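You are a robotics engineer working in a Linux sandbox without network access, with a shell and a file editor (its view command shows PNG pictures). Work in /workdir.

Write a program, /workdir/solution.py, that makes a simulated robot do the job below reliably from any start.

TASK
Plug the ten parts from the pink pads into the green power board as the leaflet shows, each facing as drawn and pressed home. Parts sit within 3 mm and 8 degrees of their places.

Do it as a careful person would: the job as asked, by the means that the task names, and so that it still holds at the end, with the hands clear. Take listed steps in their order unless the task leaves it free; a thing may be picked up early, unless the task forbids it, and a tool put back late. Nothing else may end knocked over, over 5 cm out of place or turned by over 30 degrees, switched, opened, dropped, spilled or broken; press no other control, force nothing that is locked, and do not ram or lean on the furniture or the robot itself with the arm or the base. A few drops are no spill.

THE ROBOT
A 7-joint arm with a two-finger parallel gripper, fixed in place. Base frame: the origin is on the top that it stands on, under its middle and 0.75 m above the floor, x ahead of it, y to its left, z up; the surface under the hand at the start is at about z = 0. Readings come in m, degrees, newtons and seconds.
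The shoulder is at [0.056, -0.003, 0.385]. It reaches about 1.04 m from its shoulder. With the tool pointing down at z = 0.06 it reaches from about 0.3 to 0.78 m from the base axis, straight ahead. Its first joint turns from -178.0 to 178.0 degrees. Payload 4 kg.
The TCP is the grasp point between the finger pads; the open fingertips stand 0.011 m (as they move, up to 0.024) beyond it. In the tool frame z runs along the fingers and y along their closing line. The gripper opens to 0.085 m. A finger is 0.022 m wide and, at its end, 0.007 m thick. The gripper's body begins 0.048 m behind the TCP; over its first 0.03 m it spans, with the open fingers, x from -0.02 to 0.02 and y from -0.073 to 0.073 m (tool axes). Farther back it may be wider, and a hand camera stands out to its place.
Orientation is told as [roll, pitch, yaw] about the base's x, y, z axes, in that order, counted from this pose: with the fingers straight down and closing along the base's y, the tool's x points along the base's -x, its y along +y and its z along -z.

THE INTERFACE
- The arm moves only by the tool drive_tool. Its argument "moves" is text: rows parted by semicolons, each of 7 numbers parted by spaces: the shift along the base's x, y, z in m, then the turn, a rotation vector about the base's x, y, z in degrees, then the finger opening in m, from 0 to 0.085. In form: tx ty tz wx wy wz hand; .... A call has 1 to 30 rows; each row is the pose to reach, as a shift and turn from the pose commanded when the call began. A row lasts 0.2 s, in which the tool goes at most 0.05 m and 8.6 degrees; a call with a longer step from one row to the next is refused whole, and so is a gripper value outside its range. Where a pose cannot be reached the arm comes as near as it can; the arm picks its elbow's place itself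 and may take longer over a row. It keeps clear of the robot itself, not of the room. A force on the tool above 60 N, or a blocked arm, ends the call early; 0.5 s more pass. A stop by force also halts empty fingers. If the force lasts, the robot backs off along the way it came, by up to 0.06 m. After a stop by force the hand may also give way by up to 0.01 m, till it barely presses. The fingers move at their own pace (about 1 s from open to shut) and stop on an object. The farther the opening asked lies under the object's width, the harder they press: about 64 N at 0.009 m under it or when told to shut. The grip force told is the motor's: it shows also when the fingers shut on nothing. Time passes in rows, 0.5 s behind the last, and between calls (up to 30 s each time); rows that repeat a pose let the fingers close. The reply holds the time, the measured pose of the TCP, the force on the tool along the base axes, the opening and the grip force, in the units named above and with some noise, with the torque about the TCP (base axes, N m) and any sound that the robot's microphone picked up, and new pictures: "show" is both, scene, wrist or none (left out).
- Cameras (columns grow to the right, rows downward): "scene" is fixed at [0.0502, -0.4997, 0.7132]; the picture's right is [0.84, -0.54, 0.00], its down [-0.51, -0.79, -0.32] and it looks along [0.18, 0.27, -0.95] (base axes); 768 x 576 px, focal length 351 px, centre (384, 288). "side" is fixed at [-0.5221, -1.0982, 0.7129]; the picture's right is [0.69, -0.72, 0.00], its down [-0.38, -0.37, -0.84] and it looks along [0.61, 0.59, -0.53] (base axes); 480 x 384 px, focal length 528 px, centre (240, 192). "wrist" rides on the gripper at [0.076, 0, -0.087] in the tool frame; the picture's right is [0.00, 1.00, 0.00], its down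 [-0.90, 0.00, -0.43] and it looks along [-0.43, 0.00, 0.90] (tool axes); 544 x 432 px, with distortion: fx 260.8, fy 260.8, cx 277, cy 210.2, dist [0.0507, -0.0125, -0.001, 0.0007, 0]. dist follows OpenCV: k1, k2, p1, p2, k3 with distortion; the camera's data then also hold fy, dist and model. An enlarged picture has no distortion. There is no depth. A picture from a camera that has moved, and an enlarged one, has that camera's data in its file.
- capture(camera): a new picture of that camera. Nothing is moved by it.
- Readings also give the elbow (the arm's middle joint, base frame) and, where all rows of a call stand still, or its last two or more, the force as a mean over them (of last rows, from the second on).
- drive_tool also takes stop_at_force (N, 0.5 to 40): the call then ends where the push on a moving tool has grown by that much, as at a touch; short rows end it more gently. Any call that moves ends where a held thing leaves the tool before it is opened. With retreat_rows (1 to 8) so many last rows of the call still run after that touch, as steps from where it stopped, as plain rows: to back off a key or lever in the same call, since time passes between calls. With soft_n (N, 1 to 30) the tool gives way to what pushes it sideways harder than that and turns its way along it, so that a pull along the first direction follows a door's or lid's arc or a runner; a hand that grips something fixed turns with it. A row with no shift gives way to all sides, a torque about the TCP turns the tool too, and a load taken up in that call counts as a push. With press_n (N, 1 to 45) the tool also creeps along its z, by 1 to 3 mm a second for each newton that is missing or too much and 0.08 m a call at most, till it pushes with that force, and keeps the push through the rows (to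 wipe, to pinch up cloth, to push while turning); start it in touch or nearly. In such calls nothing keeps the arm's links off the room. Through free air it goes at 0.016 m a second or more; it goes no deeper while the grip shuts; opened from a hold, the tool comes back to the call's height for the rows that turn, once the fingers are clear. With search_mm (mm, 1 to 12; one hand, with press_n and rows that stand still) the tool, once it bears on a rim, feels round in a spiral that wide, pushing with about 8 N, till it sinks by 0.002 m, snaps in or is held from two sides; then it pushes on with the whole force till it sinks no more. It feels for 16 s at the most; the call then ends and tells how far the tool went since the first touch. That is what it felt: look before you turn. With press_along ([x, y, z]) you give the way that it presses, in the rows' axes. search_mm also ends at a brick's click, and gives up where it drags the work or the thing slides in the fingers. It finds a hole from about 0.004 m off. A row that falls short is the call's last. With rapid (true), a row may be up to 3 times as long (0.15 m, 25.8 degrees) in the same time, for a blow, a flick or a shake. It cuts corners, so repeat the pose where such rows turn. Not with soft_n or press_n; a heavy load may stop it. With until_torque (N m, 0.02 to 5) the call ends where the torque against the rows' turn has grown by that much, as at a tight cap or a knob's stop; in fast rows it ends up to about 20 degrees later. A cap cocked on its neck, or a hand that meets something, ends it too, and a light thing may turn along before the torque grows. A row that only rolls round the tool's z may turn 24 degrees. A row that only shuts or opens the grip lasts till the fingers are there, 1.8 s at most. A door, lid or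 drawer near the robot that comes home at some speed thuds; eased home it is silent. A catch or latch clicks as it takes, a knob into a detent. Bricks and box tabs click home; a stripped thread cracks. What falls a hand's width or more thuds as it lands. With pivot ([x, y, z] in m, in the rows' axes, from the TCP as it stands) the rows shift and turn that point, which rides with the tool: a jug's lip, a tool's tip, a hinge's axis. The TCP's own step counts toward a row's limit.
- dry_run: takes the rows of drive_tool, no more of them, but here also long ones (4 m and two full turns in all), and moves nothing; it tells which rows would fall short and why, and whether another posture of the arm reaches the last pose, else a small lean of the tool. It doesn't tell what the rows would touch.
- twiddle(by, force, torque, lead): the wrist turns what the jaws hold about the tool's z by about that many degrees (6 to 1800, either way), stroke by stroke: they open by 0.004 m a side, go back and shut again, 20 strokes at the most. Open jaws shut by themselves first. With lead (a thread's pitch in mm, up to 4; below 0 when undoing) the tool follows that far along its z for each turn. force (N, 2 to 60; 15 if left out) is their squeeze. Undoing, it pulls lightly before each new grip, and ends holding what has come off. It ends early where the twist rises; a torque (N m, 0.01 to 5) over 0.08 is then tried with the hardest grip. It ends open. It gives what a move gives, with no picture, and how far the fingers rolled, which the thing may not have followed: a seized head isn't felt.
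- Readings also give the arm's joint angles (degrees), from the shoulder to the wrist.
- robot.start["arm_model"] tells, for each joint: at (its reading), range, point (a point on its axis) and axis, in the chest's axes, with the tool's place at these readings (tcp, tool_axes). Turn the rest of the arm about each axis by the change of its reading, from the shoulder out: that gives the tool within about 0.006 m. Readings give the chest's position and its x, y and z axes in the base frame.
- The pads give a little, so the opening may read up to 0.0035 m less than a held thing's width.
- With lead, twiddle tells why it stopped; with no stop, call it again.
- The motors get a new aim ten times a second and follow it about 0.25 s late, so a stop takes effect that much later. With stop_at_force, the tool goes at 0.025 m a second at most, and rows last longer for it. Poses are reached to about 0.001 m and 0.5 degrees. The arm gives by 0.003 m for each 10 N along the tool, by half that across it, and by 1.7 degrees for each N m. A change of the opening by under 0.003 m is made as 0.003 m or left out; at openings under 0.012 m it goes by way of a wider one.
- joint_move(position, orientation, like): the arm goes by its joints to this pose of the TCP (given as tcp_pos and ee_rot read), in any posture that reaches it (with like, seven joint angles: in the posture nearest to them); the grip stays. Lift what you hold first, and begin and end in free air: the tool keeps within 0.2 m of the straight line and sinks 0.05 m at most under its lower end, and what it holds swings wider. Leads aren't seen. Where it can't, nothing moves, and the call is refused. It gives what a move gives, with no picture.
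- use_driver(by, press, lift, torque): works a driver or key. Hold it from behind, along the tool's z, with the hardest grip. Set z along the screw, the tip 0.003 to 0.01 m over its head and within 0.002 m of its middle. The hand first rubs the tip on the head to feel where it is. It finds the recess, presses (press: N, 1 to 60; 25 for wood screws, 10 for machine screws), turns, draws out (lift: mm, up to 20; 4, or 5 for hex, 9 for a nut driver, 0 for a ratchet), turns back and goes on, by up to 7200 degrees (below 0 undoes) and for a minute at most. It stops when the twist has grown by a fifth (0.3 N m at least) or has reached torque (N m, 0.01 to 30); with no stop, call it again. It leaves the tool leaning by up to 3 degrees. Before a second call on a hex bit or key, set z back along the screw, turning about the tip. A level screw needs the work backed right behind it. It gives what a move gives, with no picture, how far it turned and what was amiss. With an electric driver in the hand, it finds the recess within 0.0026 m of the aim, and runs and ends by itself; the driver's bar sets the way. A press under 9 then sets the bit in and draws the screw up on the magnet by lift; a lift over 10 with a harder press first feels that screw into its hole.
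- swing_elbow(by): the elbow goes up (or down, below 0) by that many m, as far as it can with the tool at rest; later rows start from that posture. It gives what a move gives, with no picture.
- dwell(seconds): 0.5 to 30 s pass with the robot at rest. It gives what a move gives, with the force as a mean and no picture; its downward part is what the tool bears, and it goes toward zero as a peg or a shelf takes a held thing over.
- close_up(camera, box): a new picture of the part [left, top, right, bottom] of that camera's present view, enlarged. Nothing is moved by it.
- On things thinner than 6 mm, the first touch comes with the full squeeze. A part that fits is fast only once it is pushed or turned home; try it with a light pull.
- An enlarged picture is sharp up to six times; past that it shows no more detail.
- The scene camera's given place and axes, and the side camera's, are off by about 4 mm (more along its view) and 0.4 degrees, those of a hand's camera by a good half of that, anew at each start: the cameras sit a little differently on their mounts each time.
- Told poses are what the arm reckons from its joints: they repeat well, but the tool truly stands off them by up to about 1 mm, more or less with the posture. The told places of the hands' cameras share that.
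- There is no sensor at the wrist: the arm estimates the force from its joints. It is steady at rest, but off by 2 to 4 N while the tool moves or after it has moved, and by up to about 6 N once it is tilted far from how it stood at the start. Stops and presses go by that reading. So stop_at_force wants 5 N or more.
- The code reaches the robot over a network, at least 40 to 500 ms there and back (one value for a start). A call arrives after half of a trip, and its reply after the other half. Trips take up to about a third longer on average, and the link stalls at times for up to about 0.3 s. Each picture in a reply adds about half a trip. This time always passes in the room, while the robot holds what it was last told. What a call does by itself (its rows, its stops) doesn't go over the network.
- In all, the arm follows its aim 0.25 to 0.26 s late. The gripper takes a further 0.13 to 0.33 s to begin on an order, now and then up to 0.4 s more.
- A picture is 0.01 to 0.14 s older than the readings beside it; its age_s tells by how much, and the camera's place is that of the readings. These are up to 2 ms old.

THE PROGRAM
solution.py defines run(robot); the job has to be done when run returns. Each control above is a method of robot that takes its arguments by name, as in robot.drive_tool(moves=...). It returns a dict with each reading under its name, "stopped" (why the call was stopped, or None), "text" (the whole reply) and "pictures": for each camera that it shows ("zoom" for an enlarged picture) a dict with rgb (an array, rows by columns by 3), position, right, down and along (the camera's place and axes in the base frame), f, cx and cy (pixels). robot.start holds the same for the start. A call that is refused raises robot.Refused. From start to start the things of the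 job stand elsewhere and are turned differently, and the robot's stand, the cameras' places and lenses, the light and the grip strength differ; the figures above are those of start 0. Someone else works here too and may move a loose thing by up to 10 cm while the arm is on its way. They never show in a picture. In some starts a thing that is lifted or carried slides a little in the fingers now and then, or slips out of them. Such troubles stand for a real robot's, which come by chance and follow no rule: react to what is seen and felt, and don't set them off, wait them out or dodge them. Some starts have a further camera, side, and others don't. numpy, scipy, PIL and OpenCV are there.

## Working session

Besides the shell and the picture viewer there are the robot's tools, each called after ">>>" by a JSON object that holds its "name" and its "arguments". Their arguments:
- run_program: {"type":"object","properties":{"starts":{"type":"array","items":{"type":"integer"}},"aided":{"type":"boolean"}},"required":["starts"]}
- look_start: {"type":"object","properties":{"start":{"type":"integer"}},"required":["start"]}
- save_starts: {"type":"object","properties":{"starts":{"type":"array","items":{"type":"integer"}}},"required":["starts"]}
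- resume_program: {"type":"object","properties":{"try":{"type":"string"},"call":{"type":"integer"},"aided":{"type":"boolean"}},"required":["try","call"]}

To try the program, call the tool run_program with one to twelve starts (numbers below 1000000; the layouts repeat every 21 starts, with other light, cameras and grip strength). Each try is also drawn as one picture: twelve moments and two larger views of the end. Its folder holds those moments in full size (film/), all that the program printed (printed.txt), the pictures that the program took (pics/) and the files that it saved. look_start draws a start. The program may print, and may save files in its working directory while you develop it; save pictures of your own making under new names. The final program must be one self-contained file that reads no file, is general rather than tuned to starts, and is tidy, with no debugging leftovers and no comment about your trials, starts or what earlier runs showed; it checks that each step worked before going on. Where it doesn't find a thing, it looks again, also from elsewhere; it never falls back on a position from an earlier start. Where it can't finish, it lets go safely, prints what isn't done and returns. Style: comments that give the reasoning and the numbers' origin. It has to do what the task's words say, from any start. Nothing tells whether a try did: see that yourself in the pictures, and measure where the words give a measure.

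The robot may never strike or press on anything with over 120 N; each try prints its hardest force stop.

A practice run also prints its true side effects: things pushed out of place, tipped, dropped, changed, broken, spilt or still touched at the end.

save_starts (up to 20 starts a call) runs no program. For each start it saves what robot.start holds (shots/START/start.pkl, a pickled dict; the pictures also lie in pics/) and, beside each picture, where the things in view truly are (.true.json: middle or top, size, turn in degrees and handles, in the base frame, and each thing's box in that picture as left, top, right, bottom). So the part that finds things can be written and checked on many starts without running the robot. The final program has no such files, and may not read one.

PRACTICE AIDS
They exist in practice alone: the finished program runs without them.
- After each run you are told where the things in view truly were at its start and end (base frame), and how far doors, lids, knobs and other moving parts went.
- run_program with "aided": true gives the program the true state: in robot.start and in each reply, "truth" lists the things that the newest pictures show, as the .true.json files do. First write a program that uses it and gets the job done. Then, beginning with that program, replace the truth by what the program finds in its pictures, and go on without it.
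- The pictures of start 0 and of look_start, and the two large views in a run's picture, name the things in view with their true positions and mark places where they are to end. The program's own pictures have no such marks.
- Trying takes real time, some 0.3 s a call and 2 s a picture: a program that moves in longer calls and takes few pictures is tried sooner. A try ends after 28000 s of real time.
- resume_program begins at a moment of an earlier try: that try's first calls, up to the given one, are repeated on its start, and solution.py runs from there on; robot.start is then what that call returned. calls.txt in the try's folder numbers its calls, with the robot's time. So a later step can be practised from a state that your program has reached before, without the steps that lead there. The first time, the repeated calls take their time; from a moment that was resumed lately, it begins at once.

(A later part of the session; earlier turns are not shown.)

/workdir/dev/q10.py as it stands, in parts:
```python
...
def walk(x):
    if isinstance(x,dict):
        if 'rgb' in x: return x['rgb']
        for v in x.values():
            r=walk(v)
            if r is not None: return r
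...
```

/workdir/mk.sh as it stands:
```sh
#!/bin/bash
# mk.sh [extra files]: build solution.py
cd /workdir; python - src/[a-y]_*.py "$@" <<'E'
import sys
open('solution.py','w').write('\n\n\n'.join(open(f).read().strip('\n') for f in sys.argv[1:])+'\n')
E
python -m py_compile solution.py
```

>>> {"name": "run_program", "arguments": {"starts": [308,309,310,311]}}

```text
start 308: the program ran to its end; ended at 760 s after 395 calls; force stops 0; side effects: none; picture: runs/055_start308/film.png
truly, at the start (base frame, m): power board middle [0.043, -0.432, 0.016], turned -94.0 degrees; controller module middle [0.074, -0.175, 0.018], turned -87.0 degrees; display module middle [0.073, -0.25, 0.018], turned 3.0 degrees; driver module middle [0.019, -0.168, 0.022], turned 3.0 degrees; driver module middle [0.017, -0.253, 0.022], turned -87.0 degrees; radio module middle [-0.033, -0.213, 0.03], turned -87.0 degrees; relay middle [0.126, -0.631, 0.014], turned -69.0 degrees; relay middle [0.093, -0.685, 0.025], turned -2.0 degrees; red blade fuse middle [0.039, -0.683, 0.02], turned -92.0 degrees; blue blade fuse middle [0.121, -0.72, 0.008], turned -4.0 degrees; terminal plug middle [0.058, -0.721, 0.011], turned 24.0 degrees; relay pad middle [0.045, -0.641, 0.009], turned -92.0 degrees; pliers middle [0.208, -0.583, 0.008], turned -73.0 degrees; lamp circuit board middle [0.225, -0.42, 0.011], turned -99.0 degrees; pin header offcut middle [0.176, -0.361, 0.001], turned -110.0 degrees; solder reel middle [0.215, -0.325, 0.011], turned -90.0 degrees
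truly, at the end (base frame, m): power board middle [0.043, -0.432, 0.016], turned -94.0 degrees; controller module middle [0.073, -0.176, 0.018], turned -87.0 degrees; display module middle [0.073, -0.25, 0.018], turned 3.0 degrees; driver module middle [0.016, -0.422, 0.035], turned -94.0 degrees; driver module middle [0.076, -0.426, 0.035], turned -94.0 degrees; radio module middle [0.084, -0.469, 0.044], turned -94.0 degrees; relay middle [0.126, -0.63, 0.014], turned -70.0 degrees; relay middle [0.093, -0.685, 0.025], turned -2.0 degrees; red blade fuse middle [0.098, -0.647, 0.008], turned 141.0 degrees; blue blade fuse middle [0.121, -0.72, 0.008], turned -3.0 degrees; terminal plug middle [0.058, -0.721, 0.011], turned 24.0 degrees; relay pad middle [0.045, -0.641, 0.009], turned -92.0 degrees; pliers middle [0.208, -0.583, 0.008], turned -73.0 degrees; cross screwdriver middle [0.205, -0.79, 0.015], turned -101.0 degrees; blue wire offcut middle [0.277, -0.683, 0.001]; lamp circuit board middle [0.225, -0.42, 0.011], turned -99.0 degrees
truly, parts that move: brass wool slides from 0 (shut) to 12 (open) mm: -0 at the start, -0 to -0 on the way, -0 at the end
radio -1.0 4.6
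the part slipped out of the fingers; looking again
home True
.py", line 2128, in put_down
    self.hover(place @ inv(self.held))
    ~~~~~~~~~~^^^^^^^^^^^^^^^^^^^^^^^^
  File "solution.py", line 1840, in hover
    self.arm.travel(q, self.bench.obstacles(), self.load())
    ~~~~~~~~~~~~~~~^^^^^^^^^^^^^^^^^^^^^^^^^^^^^^^^^^^^^^^^
  File "solution.py", line 2330, in g
    try: out=f(self,*a,**k)
             ~^^^^^^^^^^^^^
  File "solution.py", line 810, in travel
    self.note(reply)
    ~~~~~~~~~^^^^^^^
  File "solution.py", line 702, in note
    raise Slipped("the part slipped out of the fingers")
<run_path>.Slipped: the part slipped out of the fingers

start 309: the program ran to its end; ended at 609 s after 346 calls; force stops 1, the hardest at 60 N; side effects: none; picture: runs/055_start309/film.png
truly, at the start (base frame, m): power board middle [0.05, -0.43, 0.016], turned -90.0 degrees; controller module middle [0.076, -0.168, 0.018], turned -84.0 degrees; display module middle [0.117, -0.259, 0.01], turned -48.0 degrees; driver module middle [0.022, -0.165, 0.022], turned 6.0 degrees; driver module middle [0.025, -0.249, 0.022], turned -84.0 degrees; radio module middle [-0.029, -0.212, 0.03], turned -84.0 degrees; relay middle [0.074, -0.56, 0.01], turned 175.0 degrees; relay middle [0.095, -0.687, 0.025], turned 0.0 degrees; red blade fuse middle [0.041, -0.687, 0.02], turned -90.0 degrees; blue blade fuse middle [-0.02, -0.667, 0.008], turned 149.0 degrees; terminal plug middle [0.035, -0.729, 0.01], turned 90.0 degrees; relay pad middle [0.045, -0.645, 0.009], turned -90.0 degrees; lamp circuit board middle [0.225, -0.42, 0.011], turned -99.0 degrees; pliers middle [0.208, -0.583, 0.008], turned -73.0 degrees; solder reel middle [0.215, -0.325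, 0.011], turned -90.0 degrees; module pad middle [0.028, -0.206, 0.011], turned -84.0 degrees
truly, at the end (base frame, m): power board middle [0.05, -0.43, 0.016], turned -90.0 degrees; controller module middle [0.076, -0.168, 0.018], turned -84.0 degrees; display module middle [0.117, -0.259, 0.01], turned -48.0 degrees; driver module middle [0.022, -0.422, 0.035], turned -90.0 degrees; driver module middle [0.082, -0.422, 0.035], turned -90.0 degrees; radio module middle [0.093, -0.464, 0.044], turned -90.0 degrees; relay middle [0.074, -0.56, 0.01], turned 175.0 degrees; relay middle [0.095, -0.687, 0.025], turned 0.0 degrees; red blade fuse middle [0.062, -0.41, 0.024], turned -74.0 degrees; blue blade fuse middle [-0.02, -0.667, 0.008], turned 149.0 degrees; terminal plug middle [0.035, -0.729, 0.01], turned 90.0 degrees; pin header offcut middle [0.176, -0.361, 0.001], turned -110.0 degrees; relay pad middle [0.045, -0.645, 0.009], turned -90.0 degrees; lamp circuit board middle [0.225, -0.42, 0.011], turned -99.0 degrees; pliers middle [0.208, -0.583, 0.008], turned -73.0 degrees; solder reel middle [0.215, -0.325, 0.011], turned -90.0 degrees
truly, parts that move: brass wool slides from 0 (shut) to 12 (open) mm: -0 at the start, -0 to -0 on the way, -0 at the end
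radio -1.0 4.4
home True
75 want [-0.0,15.0] 0 got [1.1,9.7] 1.3 tilt 86.0 board [-0.3,0.1]
35 want [0.0,-15.0] 25 got [5.6,-10.6] 20.1 tilt 86.0 board [-0.1,-0.3]
0 want [-0.1,15.0] 0 got [2.1,12.3] 40.9 tilt 86.0 board [-0.4,0.5]
55 want [0.0,-7.0] -50 got [-1.2,-0.8] 35.1 tilt 86.0 board [0.8,-0.4]

start 310: the program ran to its end; ended at 686 s after 370 calls; force stops 0; side effects: none; picture: runs/055_start310/film.png
truly, at the start (base frame, m): power board middle [0.032, -0.463, 0.016], turned -7.0 degrees; controller module middle [0.072, -0.202, 0.018], turned -86.0 degrees; display module middle [0.073, -0.277, 0.018], turned 4.0 degrees; driver module middle [0.018, -0.196, 0.022], turned 4.0 degrees; driver module middle [0.017, -0.281, 0.022], turned -86.0 degrees; radio module middle [-0.034, -0.242, 0.03], turned -86.0 degrees; relay middle [0.086, -0.733, 0.011], turned 115.0 degrees; relay middle [0.095, -0.687, 0.025], turned 0.0 degrees; red blade fuse middle [0.041, -0.687, 0.02], turned -90.0 degrees; blue blade fuse middle [0.13, -0.647, 0.006], turned -2.0 degrees; terminal plug middle [0.019, -0.634, 0.013], turned 27.0 degrees; relay pad middle [0.045, -0.645, 0.009], turned -90.0 degrees; module pad middle [0.023, -0.238, 0.011], turned -86.0 degrees; lamp circuit board middle [0.225, -0.42, 0.011], turned -99.0 degrees; pliers middle [0.208, -0.583, 0.008], turned -73.0 degrees; solder reel middle [0.215, -0.325, 0.011], turned -90.0 degrees
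truly, at the end (base frame, m): power board middle [0.032, -0.464, 0.016], turned -7.0 degrees; controller module middle [0.072, -0.202, 0.018], turned -86.0 degrees; display module middle [0.073, -0.277, 0.018], turned 4.0 degrees; driver module middle [0.028, -0.431, 0.035], turned -7.0 degrees; driver module middle [0.02, -0.49, 0.035], turned -7.0 degrees; radio module middle [0.07, -0.425, 0.045], turned -6.0 degrees; relay middle [0.086, -0.733, 0.011], turned 115.0 degrees; relay middle [0.095, -0.687, 0.025], turned 0.0 degrees; red blade fuse middle [0.022, -0.45, 0.024], turned -35.0 degrees; blue blade fuse middle [0.13, -0.647, 0.006], turned -2.0 degrees; terminal plug middle [0.019, -0.634, 0.013], turned 27.0 degrees; pin header offcut middle [0.176, -0.361, 0.001], turned -110.0 degrees; lamp circuit board middle [0.225, -0.42, 0.011], turned -99.0 degrees; pliers middle [0.208, -0.583, 0.008], turned -73.0 degrees; solder reel middle [0.215, -0.325, 0.011], turned -90.0 degrees; relay pad middle [0.045, -0.645, 0.009], turned -90.0 degrees
truly, parts that move: brass wool slides from 0 (shut) to 12 (open) mm: -0 at the start, -0 to -0 on the way, -0 at the end; rover switch turns from -10 (shut) to 10 (open) degrees: -10 at the start, -10 to -10 on the way, -10 at the end; caster ball turns from 0 (shut) to 360 (open) degrees: 0 at the start, 0 to 0 on the way, 0 at the end
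radio -1.0 4.3
home True
75 want [-14.9,1.8] 0 got [-8.8,6.2] 166.6 tilt 86.0 board [0.2,0.9]
35 want [14.9,-1.8] 25 got [11.5,0.2] 20.4 tilt 86.0 board [-0.5,-0.7]
0 want [-14.9,1.9] 0 got [-12.5,3.0] -1.8 tilt 86.0 board [-0.0,1.0]
55 want [6.9,-0.9] -50 got [6.9,-1.3] 157.5 tilt 86.0 board [0.1,-1.2]

start 311: the program ran to its end; ended at 216 s after 128 calls; force stops 0; side effects: none; picture: runs/055_start311/film.png
truly, at the start (base frame, m): power board middle [0.043, -0.429, 0.016], turned -94.0 degrees; controller module middle [0.089, -0.182, 0.018], turned -99.0 degrees; display module middle [0.08, -0.288, 0.012], turned 137.0 degrees; driver module middle [0.037, -0.165, 0.022], turned -9.0 degrees; driver module middle [0.018, -0.247, 0.022], turned -99.0 degrees; radio module middle [-0.024, -0.198, 0.03], turned -99.0 degrees; relay middle [0.141, -0.594, 0.008], turned -176.0 degrees; relay middle [0.095, -0.687, 0.025], turned 0.0 degrees; red blade fuse middle [0.041, -0.687, 0.02], turned -90.0 degrees; blue blade fuse middle [-0.022, -0.568, 0.007], turned 102.0 degrees; terminal plug middle [0.138, -0.637, 0.007], turned 26.0 degrees; module pad middle [0.033, -0.207, 0.011], turned -99.0 degrees; relay pad middle [0.045, -0.645, 0.009], turned -90.0 degrees
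truly, at the end (base frame, m): power board middle [0.043, -0.429, 0.016], turned -94.0 degrees; controller module middle [0.089, -0.183, 0.018], turned -99.0 degrees; display module middle [0.08, -0.288, 0.012], turned 137.0 degrees; driver module middle [0.015, -0.419, 0.035], turned -94.0 degrees; driver module middle [0.075, -0.423, 0.035], turned -94.0 degrees; radio module middle [-0.024, -0.198, 0.03], turned -99.0 degrees; relay middle [0.141, -0.594, 0.008], turned -176.0 degrees; relay middle [0.095, -0.687, 0.025], turned 0.0 degrees; red blade fuse middle [0.041, -0.687, 0.02], turned -90.0 degrees; blue blade fuse middle [-0.022, -0.568, 0.007], turned 102.0 degrees; terminal plug middle [0.138, -0.637, 0.007], turned 26.0 degrees; module pad middle [0.032, -0.207, 0.011], turned -99.0 degrees; solder reel middle [0.215, -0.325, 0.011], turned -90.0 degrees; lamp circuit board middle [0.225, -0.42, 0.011], turned -99.0 degrees; soldering iron cord middle [0.309, -0.18, 0.007]; board brush middle [0.197, -0.014, 0.005], turned -82.0 degrees
truly, parts that move: brass wool slides from 0 (shut) to 12 (open) mm: -0 at the start, -0 to -0 on the way, -0 at the end
radio 1.0 inf
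Traceback (most recent call last):
  File "solution.py", line 2419, in run
    job.pick(gr); job.put_down(goal.T); job.plug_in(P,8); print('home',P.home)
    ~~~~~~~~^^^^
  File "solution.py", line 2330, in g
    try: out=f(self,*a,**k)
             ~^^^^^^^^^^^^^
  File "solution.py", line 1858, in pick
    arm.grip(grasp.opening)
             ^^^^^^^^^^^^^
AttributeError: 'NoneType' object has no attribute 'opening'
```

```bash
cd /workdir && for r in 309 310; do awk '/DRAG/{f=1} f' runs/055_start$r/log.txt | grep -v "pad\|grip" | cut -c1-130 | head -34; done; grep -h "PLAN radio" runs/055_start3{08,09,10}/log.txt | cut -c1-140
```

```text
[291] DRAG red fuse (10 A) open 75 [-0.0,15.0] 0 from [51.2,-421.8,24.3] top 41.8
[295]    glide z41.5 aim37.3 xy [0.3,-0.5] F [-1.0,-1.0,2.0] gap75.2 SNAP stopped in r
[296]    glide z41.3 aim39.5 xy [-0.1,-0.1] F [-1.0,-0.0,4.0] gap75.2 SNAP 
[297]    glide z40.1 aim39.5 xy [-0.8,-0.1] F [-1.0,-2.0,3.0] gap75.2 SNAP 
[299] drag done
[303] inspect red fuse (10 A) True 0.74/0.81 [58.5,-411.9,24.5]
[304] DRAG red fuse (10 A) open 35 [0.0,-15.0] 25 from [52.3,-412.1,24.3] top 50.3
[308]    glide z50.2 aim45.8 xy [-0.4,-0.9] F [-0.0,-0.0,1.0] gap34.8 SNAP stopped in r
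[309]    glide z49.9 aim48.2 xy [0.1,-0.3] F [-0.0,0.0,5.0] gap34.8 SNAP 
[310]    glide z49.0 aim48.1 xy [0.5,-0.3] F [1.0,0.0,6.0] gap35.2 SNAP 
[312] drag done
[316] inspect red fuse (10 A) True 0.72/0.81 [63.7,-420.3,24.0]
[317] DRAG red fuse (10 A) open 0 [-0.1,15.0] 0 from [57.9,-422.7,24.3] top 51.3
[320]    glide z51.1 aim46.8 xy [-0.3,-0.6] F [-2.0,-1.0,0.0] gap0.0 SNAP stopped in r
[321]    glide z50.9 aim49.1 xy [-0.2,-0.1] F [-2.0,-0.0,4.0] gap0.0 SNAP 
[322]    glide z51.0 aim49.1 xy [0.4,-1.3] F [-2.0,-3.0,5.0] gap0.0 SNAP 
[324] drag done
[329] inspect red fuse (10 A) True 0.73/0.85 [65.9,-408.4,24.4]
[330] DRAG red fuse (10 A) open 55 [0.0,-7.0] -50 from [60.0,-410.4,24.3] top 47.2
[334]    glide z46.2 aim42.7 xy [-0.2,-0.4] F [0.0,0.0,1.0] gap55.2 SNAP stopped in r
[335]    glide z45.8 aim44.2 xy [-0.2,0.0] F [0.0,1.0,5.0] gap55.2 SNAP 
[336]    glide z45.6 aim44.2 xy [7.4,28.8] F [0.0,0.0,2.0] gap55.2 SNAP stopped in r
[338] drag done
[345] inspect red fuse (10 A) True 0.69/0.82 [64.8,-409.4,24.3]
[307] DRAG red fuse (10 A) open 75 [-14.9,1.8] 0 from [23.2,-460.6,24.3] top 41.8
[310]    glide z41.2 aim37.3 xy [-1.0,-0.6] F [-1.0,-1.0,1.0] gap75.1 SNAP stopped in r
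[311]    glide z40.8 aim39.2 xy [-0.3,-0.2] F [-1.0,0.0,4.0] gap75.1 SNAP 
[312]    glide z39.5 aim39.2 xy [0.1,-0.2] F [1.0,-1.0,2.0] gap75.7 SNAP 
[314] drag done
[322] inspect red fuse (10 A) True 0.68/0.78 [15.3,-448.1,23.9]
[328] inspect red fuse (10 A) True 0.71/0.79 [15.1,-448.2,24.3]
[329] DRAG red fuse (10 A) open 35 [14.9,-1.8] 25 from [14.4,-454.4,24.3] top 50.3
[333]    glide z50.1 aim45.8 xy [-0.2,-0.4] F [1.0,-1.0,1.0] gap35.1 SNAP stopped in r
[334]    glide z49.8 aim48.1 xy [-0.1,-0.1] F [0.0,-0.0,5.0] gap35.1 SNAP 
[335]    glide z49.3 aim48.1 xy [-0.9,-0.5] F [-1.0,0.0,3.0] gap35.1 SNAP 
[337] drag done
[342] inspect red fuse (10 A) True 0.60/0.81 [24.4,-448.2,24.1]
[343] DRAG red fuse (10 A) open 0 [-14.9,1.9] 0 from [25.9,-454.3,24.3] top 51.3
[346]    glide z51.0 aim46.8 xy [-0.1,-0.8] F [0.0,-2.0,1.0] gap0.0 SNAP stopped in r
[347]    glide z50.8 aim49.0 xy [0.1,-0.2] F [1.0,-0.0,5.0] gap0.0 SNAP 
[348]    glide z50.9 aim49.0 xy [1.6,-0.0] F [5.0,0.0,5.0] gap0.0 SNAP 
[350] drag done
[356] inspect red fuse (10 A) True 0.73/0.82 [12.1,-445.1,23.4]
[357] DRAG red fuse (10 A) open 55 [6.9,-0.9] -50 from [13.4,-451.2,24.3] top 47.2
[360]    glide z46.7 aim42.7 xy [-0.2,-0.7] F [-0.0,-1.0,2.0] gap55.1 SNAP stopped in r
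[361]    glide z46.2 aim44.7 xy [0.1,-0.2] F [0.0,-0.0,6.0] gap55.1 SNAP 
[362]    glide z45.9 aim44.7 xy [-0.4,-0.3] F [-1.0,-0.0,4.0] gap55.1 SNAP 
[364] drag done
[369] inspect red fuse (10 A) True 0.64/0.81 [23.9,-447.4,24.5]
[166] PLAN radio (RADIO) at [-33.1,-153.4,7.6] tilt90 TWO>90 17s w15.1 bite1.8 ax0 lean 15/15 camdn tip [0.0,-3.5,12.2]
[282] PLAN radio (RADIO) at [-11.7,-189.5,7.6] tilt90 TWO>90 16s w15.1 bite1.8 ax0 lean 15/15 camdn tip [0.0,-3.5,1.9]
[311] PLAN radio (RADIO) at [15.3,-239.3,18.6] tilt90 dir 1s w20.0 bite8.2 ax0 lean 35/55 camup tip [0.0,5.1,15.0]
[186] PLAN radio (RADIO) at [-22.0,-600.7,7.6] tilt90 TWO>90 14s w15.1 bite2.1 ax0 lean 5/5 camdn tip [0.0,-1.6,5.7]
[217] PLAN radio (RADIO) at [23.2,-233.9,18.6] tilt90 dir 1s w20.0 bite8.0 ax0 lean 35/55 camup tip [0.0,4.9,15.1]
[204] PLAN radio (RADIO) at [-32.1,-180.8,7.6] tilt90 TWO>90 15s w15.1 bite1.9 ax0 lean 10/10 camdn tip [0.0,-2.6,7.9]
[231] PLAN radio (RADIO) at [15.7,-265.4,18.6] tilt90 dir 1s w20.0 bite7.7 ax0 lean 55/35 camdn tip [0.0,2.2,9.0]
```

```bash
cd /workdir && cp -r src keep/src_055 && cat src/b_shape.py src/g_plane.py
```

```text
# ----------------------------------------------------------------------------
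# Shapes made of coloured boxes, and fitting their edges to pictures
# ----------------------------------------------------------------------------

def box(x, y, z, colour, radius=0.0):
    """A box from its three spans; a span of no length makes it a print on a face."""
    return np.array([x[0], y[0], z[0]], float), np.array([x[1], y[1], z[1]], float), colour, radius


def span(middle, length):
    return middle - length / 2, middle + length / 2


def entry(lo, hi, origin, rays):
    """For each ray and box, how many ray lengths from the origin it enters (inf: never)."""
    scale = (1 / np.where(np.abs(rays) < 1e-9, 1e-9, rays)).astype(np.float32)
    near, far = np.float32(0), np.float32(np.inf)
    for k in range(3):
        a = np.float32(lo[:, k] - origin[k]) * scale[..., k, None]
        b = np.float32(hi[:, k] - origin[k]) * scale[..., k, None]
        near, far = np.maximum(near, np.minimum(a, b)), np.minimum(far, np.maximum(a, b))
    return np.where(near <= far, near, np.inf)


class Shape:
    def __init__(self, boxes, pitch=1.0):
        self.boxes = boxes
        self.lo, self.hi = (np.array([b[i] for b in boxes]) for i in (0, 1))
        self.solid = (self.hi - self.lo).min(1) > 0
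        self.size = self.hi.max(0) - self.lo.min(0)
        self.middle = (self.hi.max(0) + self.lo.min(0)) / 2
        self.solids = solids(*np.dstack([self.lo, self.hi])[self.solid])
        self.corners = np.array([c for lo, hi in zip(self.lo[self.solid], self.hi[self.solid])
                                 for c in itertools.product(*zip(lo, hi))])
        rows = []
        for index, (lo, hi, colour, radius) in enumerate(boxes):
            for k, i, j in ((0, 1, 2), (1, 2, 0), (2, 0, 1)):
                count = int((hi[k] - lo[k]) / pitch + 0.27) * (colour != "text")  # lettering has no outline
                sides = [(-1, 1) if hi[a] > lo[a] else (0,) for a in (i, j)]
                for si, sj in itertools.product(*sides):
                    n1, n2 = np.eye(3)[i] * si, np.eye(3)[j] * sj
                    core = (lo + hi) / 2 + (n1 + n2) * ((hi - lo) / 2 - radius)
                    for t in (np.arange(count) + 0.5) / max(count, 1) - 0.5:
                        rows.append(np.r_[core + np.eye(3)[k] * t * (hi[k] - lo[k] - 2 * radius),
                                          np.eye(3)[k], n1, n2, radius, index])
        rows = np.array(rows)
        self.core, self.way, self.n1, self.n2 = (rows[:, a:a + 3] for a in (0, 3, 6, 9))
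        self.radius, self.owner = rows[:, 12:13], rows[:, 13].astype(int)
        # Prints are known to be lighter (+1) or darker (-1) than what surrounds them.
        light = np.array([1 if b[2] in ("white", "yellow") else -1 for b in boxes])
        self.tone = (light * ~self.solid)[self.owner]

    def hides(self, eye, points, owner=None):
        """Which points lie behind one of the boxes (other than their own) for that eye."""
        rays = points - eye
        first = entry(self.lo[self.solid] + 0.03, self.hi[self.solid] - 0.03, eye, rays)
        if owner is not None:
            first[owner[:, None] == np.flatnonzero(self.solid)] = np.inf
        return first.min(1) < 1 - 0.05 / np.linalg.norm(rays, axis=1)

    def hit(self, eye, rays):
        """The first box along each ray, and how far it is (inf: none). Prints lie on top of their face."""
        far = entry(self.lo, self.hi, eye, rays)
        return (far * (1 - 1e-4 * ~self.solid)).argmin(-1), far.min(-1)

    def aspects(self):
        """For 400 directions of view: 90 points spread over what shows, their boxes, and the area."""
        z = np.linspace(-0.9975, 0.9975, 400)
        spiral = np.arange(400) * np.pi * (3 - np.sqrt(5))
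        ways = np.c_[np.sqrt(1 - z * z) * np.cos(spiral), np.sqrt(1 - z * z) * np.sin(spiral), z]
        scatter = (np.arange(500)[:, None] * [0.7548777, 0.5698403]) % 1  # fills a square evenly
        points, boxes, areas = [], [], []
        for way in ways:
            across = unit(np.cross(way, EZ))
            plane = np.array([across, np.cross(way, across)])
            flat = (self.corners - self.middle) @ plane.T
            eye = self.middle + 1000 * way
            rays = self.middle + (flat.min(0) + scatter * np.ptp(flat, axis=0)) @ plane - eye
            first, far = self.hit(eye, rays)
            shown = np.flatnonzero(np.isfinite(far))
            some = np.resize(shown, 90)
            points.append(eye + rays[some] * far[some, None] - self.middle)
            boxes.append(first[some])
            areas.append(np.ptp(flat, axis=0).prod() * len(shown) / len(rays))
        return np.float32(ways), np.float32(points), np.array(boxes), np.array(areas)

    def edges(self, eye):
        """Points on all edges as they appear from the eye, and which of them show."""
        sight = eye - self.core
        f1, f2 = (sight * self.n1).sum(1) > 0, (sight * self.n2).sum(1) > 0
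        # A rounded edge appears at its crest between two seen faces, else where the sight grazes it.
        crest = unit(self.n1 + self.n2)
        graze = unit(np.cross(self.way, sight))
        graze *= np.sign((graze * crest).sum(1, keepdims=True))
        points = self.core + self.radius * np.where((f1 & f2)[:, None], crest, graze)
        shown = f1 | f2 | ~self.solid[self.owner]
        shown[shown] = ~self.hides(eye, points[shown], self.owner[shown])
        return points, shown


class View:
    """One picture, undistorted, with its camera's pose T (right, down, along)."""

    def __init__(self, picture, T=None):
        self.rgb, self.f = np.ascontiguousarray(picture["rgb"], np.uint8), picture["f"]
        self.centre = np.array([picture["cx"], picture["cy"]]) - 0.5
        if picture.get("dist") is not None:
            K = np.array([[self.f, 0, self.centre[0]], [0, self.f, self.centre[1]], [0, 0, 1]])
            self.rgb = cv2.undistort(self.rgb, K, np.array(picture["dist"], float))
        axes = np.array([picture[k] for k in ("right", "down", "along")], float).T
        self.T = pose(squared_up(axes), 1000 * np.array(picture["position"], float)) if T is None else T
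        self.size = np.array(self.rgb.shape[1::-1])
        # Colour gradients as a tensor, relative to the brightness so that shaded edges count too.
        soft = cv2.GaussianBlur(self.rgb.astype(np.float32), (0, 0), 1.0)
        level = cv2.GaussianBlur(soft.mean(2), (0, 0), 2.0)[..., None] + 40
        gx, gy = (cv2.Sobel(soft, cv2.CV_32F, a, 1 - a, scale=1 / 8) / level for a in (1, 0))
        self.tensor = np.dstack([(gx * gx).sum(2), (gx * gy).sum(2), (gy * gy).sum(2)])
        self.slope = np.dstack([gx.sum(2), gy.sum(2)])

    def project(self, points):
        c = carry(inv(self.T), points)
        return self.f * c[..., :2] / np.maximum(c[..., 2:], 1) + self.centre

    def rays(self, pixels):
        flat = (np.asarray(pixels, float) - self.centre) / self.f
        return np.concatenate([flat, np.ones_like(flat[..., :1])], -1) @ self.T[:3, :3].T

    def on_level(self, pixels, z):
        rays = self.rays(pixels)
        return self.T[:3, 3] + rays * (z - self.T[2, 3]) / np.minimum(rays[..., 2:], -1e-3)

    def inside(self, pixels, border=0):
        return ((pixels >= border) & (pixels <= self.size - 1 - border)).all(-1)


def sample(image, pixels):
    return cv2.remap(image, np.float32(pixels), None, cv2.INTER_LINEAR)


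class Matches:
    """For each visible edge point of a shape, the picture's four best edges along its normal."""

    def __init__(self, shape, T, view, reach, others=()):
        eye = view.T[:3, 3]
        points, shown = shape.edges(carry(inv(T), eye))
        world = carry(T, points)
        shown &= view.inside(view.project(world), 4)
        for other, where in others:
            back = inv(where)
            shown[shown] = ~other.hides(carry(back, eye), carry(back, world[shown]))
        self.view, self.index = view, np.flatnonzero(shown)
        self.points, world = points[shown], world[shown]
        self.pixels = view.project(world)
        self.grain = np.maximum(carry(inv(view.T), world)[:, 2], 1) / view.f  # mm per pixel
        along = view.project(world + shape.way[shown] @ T[:3, :3].T) - self.pixels
        # Foreshortened edges crowd their points; weigh them by their length in the picture.
        self.length = np.minimum(np.linalg.norm(along, axis=1) * self.grain, 1)
        along = unit(along)
        self.normal = along[:, ::-1] * [1, -1]
        self.offset = self.strength = np.zeros((0, 4))
        if not len(world):
            return
        most = int(np.clip(reach / np.median(self.grain), 4, 40))
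        steps = np.arange(-most - 1, most + 2)
        line = self.pixels[:, None] + steps[:, None] * self.normal[:, None]
        J = sum(sample(view.tensor, line + s * along[:, None]) for s in (-2, 0, 2)) / 3
        nx, ny = self.normal[:, :1], self.normal[:, 1:]
        across = J[..., 0] * nx * nx + 2 * J[..., 1] * nx * ny + J[..., 2] * ny * ny
        # Edges that run more than about 25 degrees off the expected way cancel out here.
        value = np.sqrt(np.maximum(across - 4 * (J[..., 0] + J[..., 2] - across), 0))
        outward = view.project(world + 0.1 * (shape.n1 + shape.n2)[shown] @ T[:3, :3].T) - self.pixels
        rise = self.normal * (-shape.tone[shown] * (outward * self.normal).sum(1))[:, None]
        value *= (sample(view.slope, line) * rise[:, None]).sum(2) >= 0
        a, b, c = value[:, :-2], value[:, 1:-1], value[:, 2:]
        peak = np.where((b > a) & (b >= c), b, 0)
        place = steps[1:-1] + np.clip((c - a) / (2 * np.maximum(2 * b - a - c, 1e-9)), -0.5, 0.5)
        strength = peak ** 2 / (peak ** 2 + 0.025 ** 2)  # camera grain stays under 0.01
        best = np.argsort(-strength * (1 - 0.5 * np.abs(place) / most), axis=1)[:, :4]
        self.offset = np.take_along_axis(place, best, 1)
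        self.strength = np.take_along_axis(strength, best, 1)

    def gaps(self, T, blur):
        """Gap (mm) from each point to its likely edge, its weight, and how well an edge is met."""
        moved = ((self.view.project(carry(T, self.points)) - self.pixels) * self.normal).sum(1)
        gap = (self.offset - moved[:, None]) * self.grain[:, None]
        blur = np.maximum(blur, 0.8 * self.grain)[:, None]
        near = self.strength * np.exp(-0.5 * (gap / blur) ** 2)
        total = near.sum(1)
        return ((near * gap).sum(1) / (total + 1e-9), self.length * total / (total + 0.25),
                near.max(1, initial=0))

    def slopes(self, T):
        """How each point moves along its normal (mm) as T is nudged."""
        arm = self.points @ T[:3, :3].T
        c = carry(inv(self.view.T), arm + T[:3, 3])
        pull = np.c_[self.normal, -(self.normal * c[:, :2]).sum(1) / c[:, 2]] @ self.view.T[:3, :3].T
        return np.c_[pull, np.cross(arm, pull)]


def fit(shape, T, views, reaches=(2.5, 1.2, 0.6), prior=None, others=()):
    """Pull a shape's pose onto the edges in the views, searching within each reach (mm) in turn.

    prior is a pose and its 6 x 6 inverse covariance. Returns the pose and the share of the visible
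    edges that were met.
    """
    # The tool stands off its told pose differently in each posture, so each of several views may slip.
    slips, give = np.zeros((len(views), 3)), 0.3 if len(views) > 1 else 0.01
    stiffness = np.diag([0.3] * 3 + [30] * 3 + [give ** -2] * slips.size)  # the first six only damp
    for reach in reaches:
        found = [Matches(shape, shift(slip) @ T, view, reach, others) for view, slip in zip(views, slips)]
        for blur in reach * np.array([0.5, 0.4, 0.3, 0.25, 0.2]):
            H, g = stiffness.copy(), np.r_[np.zeros(6), -slips.ravel() / give ** 2]
            for m, slip, own in zip(found, slips, np.eye(len(views))):
                gap, weight, _ = m.gaps(shift(slip) @ T, blur)
                J = m.slopes(T)
                J = np.c_[J, np.kron(own, J[:, :3])]
                # Neighbouring points err alike, so each counts as if it were good to 0.3 mm only.
                H += J.T * weight @ J / 0.3 ** 2
                g += J.T @ (weight * gap) / 0.3 ** 2
            if prior is not None:
                H[:6, :6] += prior[1]
                g[:6] += prior[1] @ difference(prior[0], T)
            step = np.linalg.solve(H, g)
            T, slips = nudged(T, step[:6]), slips + step[6:].reshape(-1, 3)
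    met = sum((m.gaps(shift(slip) @ T, 0.2)[2] * m.length).sum() for m, slip in zip(found, slips))
    return T, met / (sum(m.length.sum() for m in found) + 5)


# ----------------------------------------------------------------------------
# Finding the big things roughly, by their hue in pictures laid flat onto the bench
# ----------------------------------------------------------------------------

def level_grid(middle, half, step, z):
    ticks = np.arange(-(half // step), half // step + 1) * float(step)
    return np.dstack([*np.meshgrid(middle[0] + ticks, middle[1] + ticks), np.full((len(ticks),) * 2, z)])


def hues(views, grid):
    """Maps from 0 to 1 of what is pink in any view, and of what is unlike wood and pads in all that show it.

    Glare and the hand whiten or hide the wood, but in another place in each view.
    """
    pink, grey = np.zeros(grid.shape[:2], np.float32), np.full(grid.shape[:2], np.nan, np.float32)
    for view in views:
        pixels = view.project(grid)
        r, g, b = np.moveaxis(np.log(sample(cv2.GaussianBlur(view.rgb, (0, 0), 0.8), pixels) + np.float32(12)), -1, 0)
        # log(r / g) and log(b / g) are about 0.32 and 0.09 on the pads, 0.39 and -0.57 on the wood.
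        pink = np.maximum(pink, np.clip(np.min([r - g - 0.12, 0.7 - r + g, b - g + 0.2], axis=0) / 0.1, 0, 1))
        grey = np.fmin(grey, np.where(view.inside(pixels), np.clip((0.29 - r + g) / 0.14, 0, 1), np.nan))
    return pink, grey


def peaks(heat, apart, count):
    """Rows and columns of the highest points of a map, some cells apart."""
    heat, found = heat.copy(), []
    for _ in range(count):
        row, column = np.unravel_index(heat.argmax(), heat.shape)
        found.append((row, column))
        cv2.circle(heat, (int(column), int(row)), int(apart), -1.0, -1)
    return found


def beyond(points, size):
    """How far points lie outside a rectangle about the origin (below 0: inside)."""
    return (np.abs(points[..., :2]) - np.divide(size, 2)).max(-1)


def rectangles(hue, grid, size, count):
    """Likely poses of a rectangle that has the hue while its rim of 16 mm has not, with scores up to 1.

    Up to half of it may lie where the map is blank.
    """
    step = grid[0, 1, 0] - grid[0, 0, 0]
    offsets = level_grid((0, 0), np.hypot(*size) / 2 + 24, step, 0)
    yaws, scores = np.arange(0, 180, np.degrees(2 * step / max(size))), []
    maps = np.float32(np.dstack([np.nan_to_num(hue - 0.5), np.isfinite(hue)]))

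    def mean(part):
        total, seen = cv2.split(cv2.filter2D(maps, -1, np.float32(part / part.sum()), borderType=cv2.BORDER_CONSTANT))
        return total / np.maximum(seen, 0.5)

    for yaw in yaws:
        out = beyond(offsets @ turn(EZ, yaw), size)
        scores.append((mean(out < 0) + mean(np.abs(out + 12) < 12)) / 2 - mean(np.abs(out - 8) < 8))
    best, way = np.max(scores, axis=0), np.argmax(scores, axis=0)
    return [(pose(turn(EZ, yaws[way[cell]]), grid[cell] * [1, 1, 0]), best[cell])
            for cell in peaks(best, 0.8 * min(size) / step, count)]


def find_pads(views, grid):
    """The two pads, or fewer. Glare makes some wood look pink in each view, so if need be each counts by itself."""
    found = []
    for some in [views] + [[view] for view in reversed(views)]:
        for T, score in rectangles(hues(some, grid)[0], grid, (153, 153), 2):
            # A pad scores about 0.7, other things up to 0.35; the board lies between the pads.
            if score > 0.5 and all(np.linalg.norm(T - other) > 200 for other in found):
                found.append(T)
        if len(found) > 1:
            break
    return found[:2]
```

```bash
cd /workdir && cat src/f_sight.py; python -m pyflakes --version 2>&1 | head -1; ls dev
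```

```text
# ----------------------------------------------------------------------------
# Finding a part's pose from its colours
# ----------------------------------------------------------------------------

# Colours in a picture that is balanced so that the pads come out as PINK.
PINK, WOOD = (170, 120, 132), (150, 100, 45)
PAINTS = dict(black=(40, 41, 42), white=(220, 224, 223), yellow=(224, 204, 40), navy=(53, 100, 179),
              purple=(89, 52, 127), teal=(30, 94, 100), blue=(59, 131, 228), red=(201, 53, 48),
              green=(110, 209, 97), gold=(208, 170, 57), metal=(180, 186, 184))
BLACK, *SHINY = (list(PAINTS).index(name) for name in ("black", "gold", "metal"))
SURE = 2.0  # the most that one pixel may say for or against a colour (a log of odds)
BINS = (48, 48, 16)


def colour_bins(rgb):
    """Bin by the logs of red / green, blue / green and brightness: shade shifts only the last."""
    r, g, b = np.moveaxis(np.log(np.minimum(rgb, 300) + 12), -1, 0)  # the 12 calms the grain of dark pixels
    index = [(r - g + 1.2) / 3, (b - g + 1.6) / 3, (np.maximum(np.maximum(r, g), b) - 2.6) / 3.2]
    return np.ravel_multi_index([(v * n).astype(int) for v, n in zip(index, BINS)], BINS, mode="clip")


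def density(rgb, blur):
    counts = np.bincount(colour_bins(rgb).ravel(), minlength=np.prod(BINS)).reshape(BINS)
    return gaussian_filter(counts / max(counts.sum(), 1), blur, mode="nearest").ravel()


@functools.cache
def paint_densities():
    """How each paint may look: lit directly or by what the pads and the wood throw back, with gloss or glare."""
    def linear(colour):
        return (np.array(colour) / 255) ** 2.2

    where, direct, strength, glaring, sheen = np.random.default_rng(0).random((5, 30000, 1))
    bounce = 0.5 * np.where(where < 0.7, linear(PINK), linear(WOOD))
    light = (bounce + direct ** 0.7 * (1 - bounce)) * 0.45 * 3.7 ** strength
    gloss = np.where(glaring < 0.12, 0.5 * sheen ** 2, light * (0.007 + 0.032 * sheen))
    return np.array([density(255 * (linear(paint) * light + gloss) ** (1 / 2.2), (1, 1, 0.6)) for paint in PAINTS.values()])


@functools.cache
def paint_numbers(shape):
    """Each box's place in PAINTS, or one past the end for colours that tell nothing."""
    return np.array([list(PAINTS).index(b[2]) if b[2] in PAINTS else len(PAINTS) for b in shape.boxes])


class Evidence:
    """What each pixel of a view says for each paint, against the colours that surround the target.

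    Pixels within `radius` of the target do not count as surroundings. Those that show one of the
    other shapes say nothing, unless it is a pad or the bare board, which no part resembles.
    """

    def __init__(self, view, balance, target, radius=0, others=()):
        self.view, self.eye = view, view.T[:3, 3]
        depth = carry(inv(view.T), target)[2]
        self.scale = max(round(0.4 * view.f / depth), 1)  # pixels of about 0.4 mm are fine enough
        self.grain = self.scale * depth / view.f
        w, h = view.size // self.scale
        rgb = cv2.resize(view.rgb[:h * self.scale, :w * self.scale], (w, h), interpolation=cv2.INTER_AREA) * balance
        self.pixels = (np.dstack(np.meshgrid(np.arange(w), np.arange(h))) + 0.5) * self.scale - 0.5
        self.depth, self.taken, self.says = np.full((h, w), np.inf), np.zeros((h, w), bool), np.zeros((h, w))
        for shape, T in others:
            self.leave_out(shape, T)
        far = np.linalg.norm(self.pixels - view.project(target), axis=2) * depth / view.f > radius
        around = rgb[far & ~self.taken][::3]
        usual = density(np.concatenate([around * shade for shade in (1, 1, 0.7, 0.5, 0.35)]), (0.8, 0.8, 0.8))
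        odds = (paint_densities() + 1e-5) / (usual + 0.03 * paint_densities().sum(0) + 4e-5)
        odds[SHINY] = 0.5 + 0.5 * odds[SHINY]  # these often mirror their surroundings
        # So do glossy black faces, dimly: no dark pixel (under about 80) speaks against black.
        dark = np.arange(len(usual)) % BINS[2] <= 9
        odds[BLACK, dark] = np.maximum(odds[BLACK, dark], 1)
        table = np.c_[np.clip(np.log(odds), -SURE, SURE).T / SURE, np.zeros(len(usual))]
        self.says = np.float32(table)[colour_bins(rgb)]
        self.says[self.taken] = self.says[[0, -1]] = self.says[:, [0, -1]] = 0

    def leave_out(self, shape, T):
        cells, boxes, far = self.covered(shape, T)
        self.depth[cells] = far
        self.taken[cells] = np.array([b[2] not in ("pink", "board") for b in shape.boxes])[boxes]
        self.says[self.taken] = 0

    def covered(self, shape, T):
        """The cells in which a shape shows in front of the others, which of its boxes shows there, and how far."""
        corners = self.view.project(carry(T, shape.corners)) / self.scale
        (left, top), (right, bottom) = np.clip([corners.min(0), corners.max(0) + 2], 0, 1e4).astype(int)
        back, window = inv(T), np.s_[top:bottom, left:right]
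        first, far = shape.hit(carry(back, self.eye), self.view.rays(self.pixels[window]) @ back[:3, :3].T)
        rows, columns = np.nonzero(far < self.depth[window])
        return (rows + top, columns + left), first[rows, columns], far[rows, columns]

    def rate(self, shape, T):
        """How much of a shape's picture (mm2) has the right colours, less how much has wrong ones; and its area."""
        cells, boxes, _ = self.covered(shape, T)
        paints = paint_numbers(shape)[boxes]
        counts = np.where(np.isin(paints, SHINY), 0.3, paints < len(PAINTS)) * ~self.taken[cells]
        return np.array([self.says[(*cells, paints)].sum(), counts.sum()]) * self.grain ** 2

    def rate_many(self, shape, R, middles):
        """The first figure of rate, roughly, for many turns and places of the shape's middle."""
        ways, points, boxes, areas = shape.aspects
        aspect = (np.float32(np.einsum("nij,ni->nj", R, self.eye - middles)) @ ways.T).argmax(1)
        back = inv(self.view.T)
        c = points[aspect] @ np.float32(back[:3, :3] @ R).transpose(0, 2, 1) + np.float32(carry(back, middles))[:, None]
        h, w, n = self.says.shape
        column, row = (np.clip((c[..., k] / c[..., 2] * self.view.f + self.view.centre[k] + 0.5) / self.scale,
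                               0, most - 1).astype(int) for k, most in enumerate((w, h)))
        said = self.says.ravel()[(row * w + column) * n + paint_numbers(shape)[boxes][aspect]]
        return said.mean(1) * areas[aspect]

    def heat(self, kind, grid):
        """How much more of each of a kind's telling colours shows at each point of a level grid than around it."""
        cells = (self.view.project(grid) + 0.5) / self.scale - 0.5
        blur = 0.5 * kind.radius / (grid[0, 1, 0] - grid[0, 0, 0])
        shares = []
        for name in kind.tells:
            shown = sample(np.maximum(self.says[..., list(PAINTS).index(name)], 0) ** 2, cells)
            shares.append(cv2.GaussianBlur(shown, (0, 0), blur) - 1.5 * cv2.GaussianBlur(shown, (0, 0), 3 * blur))
        # Its main colour has to show; the small patches of the others may be hidden or outshone.
        return (np.maximum(shares[0], 0) * np.maximum(shares[1:], 0.02).prod(0)) ** (1 / len(shares))


def guesses(kind, evidence, T, spread, most=8):
    """Distinct likely poses near T, by hill climbing from many random ones.

    spread holds, as rows, the shifts (mm) and turns (radians) by which the pose may be off; turns
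    of a radian or more mean that the part may lie any way up.
    """
    shape, chance = kind.shape, np.random.default_rng(0)
    tumbled = np.abs(spread[:, 3:]).max() >= 1

    def rated(R, p):
        return R, p, sum(e.rate_many(shape, R, p) for e in evidence)

    def shaken(R, p, mm, degrees):
        sizes = np.maximum(np.linalg.norm(spread[:, :3], axis=1) / mm, np.linalg.norm(spread[:, 3:], axis=1) / np.radians(degrees))
        steps = chance.normal(size=(len(p), len(spread))) @ (spread / np.maximum(sizes, 1)[:, None])
        return rated(Rotation.from_rotvec(steps[:, 3:]).as_matrix() @ R, p + steps[:, :3])

    def climbed(R, p, score, rounds, mm, degrees):
        for _ in range(rounds):
            new = shaken(R, p, mm, degrees)
            better = new[2] > score
            R[better], p[better], score[better] = (values[better] for values in new)
        return R, p, score

    def best(R, p, score, count, degrees):
        order = np.argsort(-score)[:600]
        likeness = np.max([R[order].reshape(-1, 9) @ (R[order] @ S[:3, :3]).reshape(-1, 9).T for S in kind.turns], axis=0)
        order = order[~np.triu(likeness > 1 + 2 * np.cos(np.radians(degrees)) + 1e-6, 1).any(0)][:count]
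        return R[order], p[order], score[order]

    R, p, score = shaken(T[:3, :3], np.tile(carry(T, shape.middle), (3000, 1)), 100, 360)
    if tumbled:
        # Once the place is roughly known, spend the guesses on the turn.
        p = np.median(p[np.argsort(-score)[:40]], axis=0) + chance.normal(0, 2, (8000, 3))
        found = climbed(*best(*rated(Rotation.random(len(p), chance).as_matrix(), p), 500, 0), 12, 1.2, 8)
        found = best(*climbed(*best(*found, 120, 15), 20, 0.7, 5), 30, 25)
        # A boxy part looks much the same after quarter turns about its body, so try those of the best too.
        R, p, _ = best(*found, 6, 25)
        turned = R[:, None] @ Rotation.create_group("O").as_matrix()
        p = p[:, None] + (R[:, None] - turned) @ (kind.body - shape.middle)
        found = map(np.concatenate, zip(found, rated(turned.reshape(-1, 3, 3), p.reshape(-1, 3))))
    else:
        found = best(R, p, score, 100, 0)
    apart = 20 if tumbled else 5
    R, p, score = best(*climbed(*best(*climbed(*found, 25, 0.7, 5), 24, apart), 50, 0.3, 2.5), most, apart)
    return [pose(r, c - r @ shape.middle) for r, c, s in zip(R, p, score) if s >= score[0] - 0.3 * abs(score[0])]


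class Sighting:
    """A pose fitted to the edges, with how well the colours match (-1 to 1) and the share of edges met."""

    def __init__(self, kind, evidence, T, others, prior=None):
        self.T, self.share = fit(kind.shape, T, [e.view for e in evidence], (2, 1.2, 0.6), prior, others)
        self.right, self.area = sum(e.rate(kind.shape, self.T) for e in evidence)
        self.match, self.prior = self.right / (self.area + 20), prior


def likeliest(kind, evidence, starts, others, shakes=0):
    """The best of the fits from these (pose, prior) pairs; shaking it gets it out of near misses."""
    def merit(s):
        return 0.6 * s.right / most + s.share

    found = [Sighting(kind, evidence, T, others, prior) for T, prior in starts]
    most, chance = max(max(abs(s.right) for s in found), 1), np.random.default_rng(0)
    best = max(found, key=merit)
    for count in range(shakes):
        if count > 3 and best.share > 0.72:
            break
        size = (1 + count % 2) * np.array([0.4, 0.4, 0.4, 0.08, 0.08, 0.08])
        T = nudged(best.T @ shift(kind.body), chance.normal(0, size)) @ shift(-kind.body)
        best = max(best, Sighting(kind, evidence, T, others, best.prior), key=merit)
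    return best


def anyhow(mm):
    return np.diag([mm, mm, mm, 3, 3, 3.0])


def trust(mm, degrees):
    """The inverse covariance of a pose that is good to so much along, and about, each axis."""
    return np.diag(1 / np.r_[np.broadcast_to(mm, 3), np.radians(np.broadcast_to(degrees, 3))] ** 2)


python3.13: No module named pyflakes
a1.py
a2.py
a3.py
base.py
c1.py
c2.py
c3.py
c4.py
c5.py
c6.py
c7.py
c8.py
c9.py
calb.py
calb2.py
calb3.py
calf.py
calp.py
calq.py
cals.py
col1.py
data.py
e1.py
e53.py
e53b.py
e53c.py
e53d.py
e53e.py
e53f.py
e53g.py
ex1.py
ex10.py
ex11.py
ex12.py
ex13.py
ex14.py
ex15.py
ex15h.py
ex16.py
ex17.py
ex2.py
ex3.py
ex4.py
ex5.py
ex6.py
ex7.py
ex8.py
ex9.py
exh.py
g1.py
g2.py
g3.py
h1.py
h10.py
h11.py
h2.py
h3.py
h4.py
h5.py
h6.py
h7.py
h8.py
h9.py
hook.py
kin.py
lib.py
m1.py
m2.py
m3.py
m4.py
m5.py
m6.py
mont.py
p1.py
p10.py
p11.py
p12.py
p2.py
p3.py
p4.py
p5.py
p6.py
p7.py
p8.py
p9.py
pads.pkl
par.py
parts0.py
q1.py
q10.py
q11.py
q12.py
q13.py
q2.py
q3.py
q4.py
q5.py
q6.py
q7.py
q8.py
q9.py
r1.py
r2.py
r3.py
ref.pkl
res.py
s1.py
s2.py
s20.py
s21.py
s22.py
s23.py
s3.py
s4.py
s5.py
s6.py
s7.py
s8.py
st105.pkl
sub.py
sv.py
t1.py
t10.py
t11.py
t12.py
t13.py
t14.py
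t15.py
t2.py
t3.py
t4.py
t5.py
t6.py
t7.py
t8.py
t9.py
t_drag.py
t_drop.py
t_perch.py
v.py
w1.py
w2.py
w3.py
w4.py
```

```bash
cd /workdir && ./mk.sh && cat > dev/lint.py <<'E'
import ast,re,collections
s=open('/workdir/solution.py').read(); t=ast.parse(s)
words=collections.Counter(re.findall(r'[A-Za-z_]\w*',re.sub(r'#.*|""".*?"""','',s)))
for n in ast.walk(t):
    if isinstance(n,(ast.FunctionDef,ast.ClassDef)) and words[n.name]<2 and not n.name.startswith('__'): print('unused',n.name)
    if isinstance(n,ast.Attribute) and isinstance(n.ctx,ast.Store) and words[n.attr]<2: print('unused attr',n.attr)
    if isinstance(n,ast.FunctionDef):
        st={x.id for x in ast.walk(n) if isinstance(x,ast.Name) and isinstance(x.ctx,ast.Store)}|{a.arg for a in n.args.args}
        ld={x.id for x in ast.walk(n) if isinstance(x,ast.Name) and isinstance(x.ctx,ast.Load)}
        if st-ld-{'_','self'}: print('unused local',n.name,st-ld-{'_','self'})
for n in t.body:
    if isinstance(n,ast.Assign):
        for x in ast.walk(n.targets[0]):
            if isinstance(x,ast.Name) and words[x.id]<2: print('unused const',x.id)
print('nodoc',[n.name for n in ast.walk(t) if isinstance(n,(ast.FunctionDef,ast.ClassDef)) and not ast.get_docstring(n) and n.end_lineno-n.lineno>7 and n.name!='__init__'])
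L=[len(l) for l in s.splitlines()]; print(len(L),max(L),sum(l>120 for l in L),sum(l>130 for l in L))
E
python dev/lint.py; awk 'length>120{print FILENAME":"FNR": "length}' src/*.py | tr '\n' ' '
```

```text
unused local route {'m', 'n'}
unused local work {'attempt'}
nodoc ['Shape', 'Bench', 'run', 'note', 'find_board', 'measure_pad', 'pick', 'put_down', 'shove', 'drag', 'work', 'found']
2307 138 44 5
src/d_models.py:126: 124 src/e_arm.py:122: 127 src/e_arm.py:211: 125 src/e_arm.py:216: 127 src/e_arm.py:218: 121 src/e_arm.py:249: 126 src/e_arm.py:279: 121 src/f_sight.py:37: 124 src/f_sight.py:135: 131 src/f_sight.py:148: 122 src/h_bench.py:14: 122 src/h_bench.py:45: 121 src/h_bench.py:87: 121 src/h_bench.py:179: 127 src/h_bench.py:195: 121 src/h_bench.py:221: 123 src/h_bench.py:258: 124 src/h_bench.py:287: 123 src/h_bench.py:289: 124 src/h_bench.py:290: 123 src/h_bench.py:319: 121 src/h_bench.py:327: 136 src/i_plan.py:40: 121 src/i_plan.py:46: 130 src/i_plan.py:100: 121 src/i_plan.py:156: 138 src/i_plan.py:162: 121 src/i_plan.py:180: 129 src/i_plan.py:181: 121 src/i_plan.py:267: 128 src/i_plan.py:270: 123 src/i_plan.py:290: 125 src/i_plan.py:300: 123 src/i_plan.py:306: 124 src/i_plan.py:311: 123 src/j_job.py:22: 134 src/j_job.py:161: 123 src/j_job.py:182: 121 src/j_job.py:199: 122 src/j_job.py:242: 126 src/j_job.py:358: 124 src/j_job.py:362: 124 src/j_job.py:442: 135 src/j_job.py:453: 121 
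```

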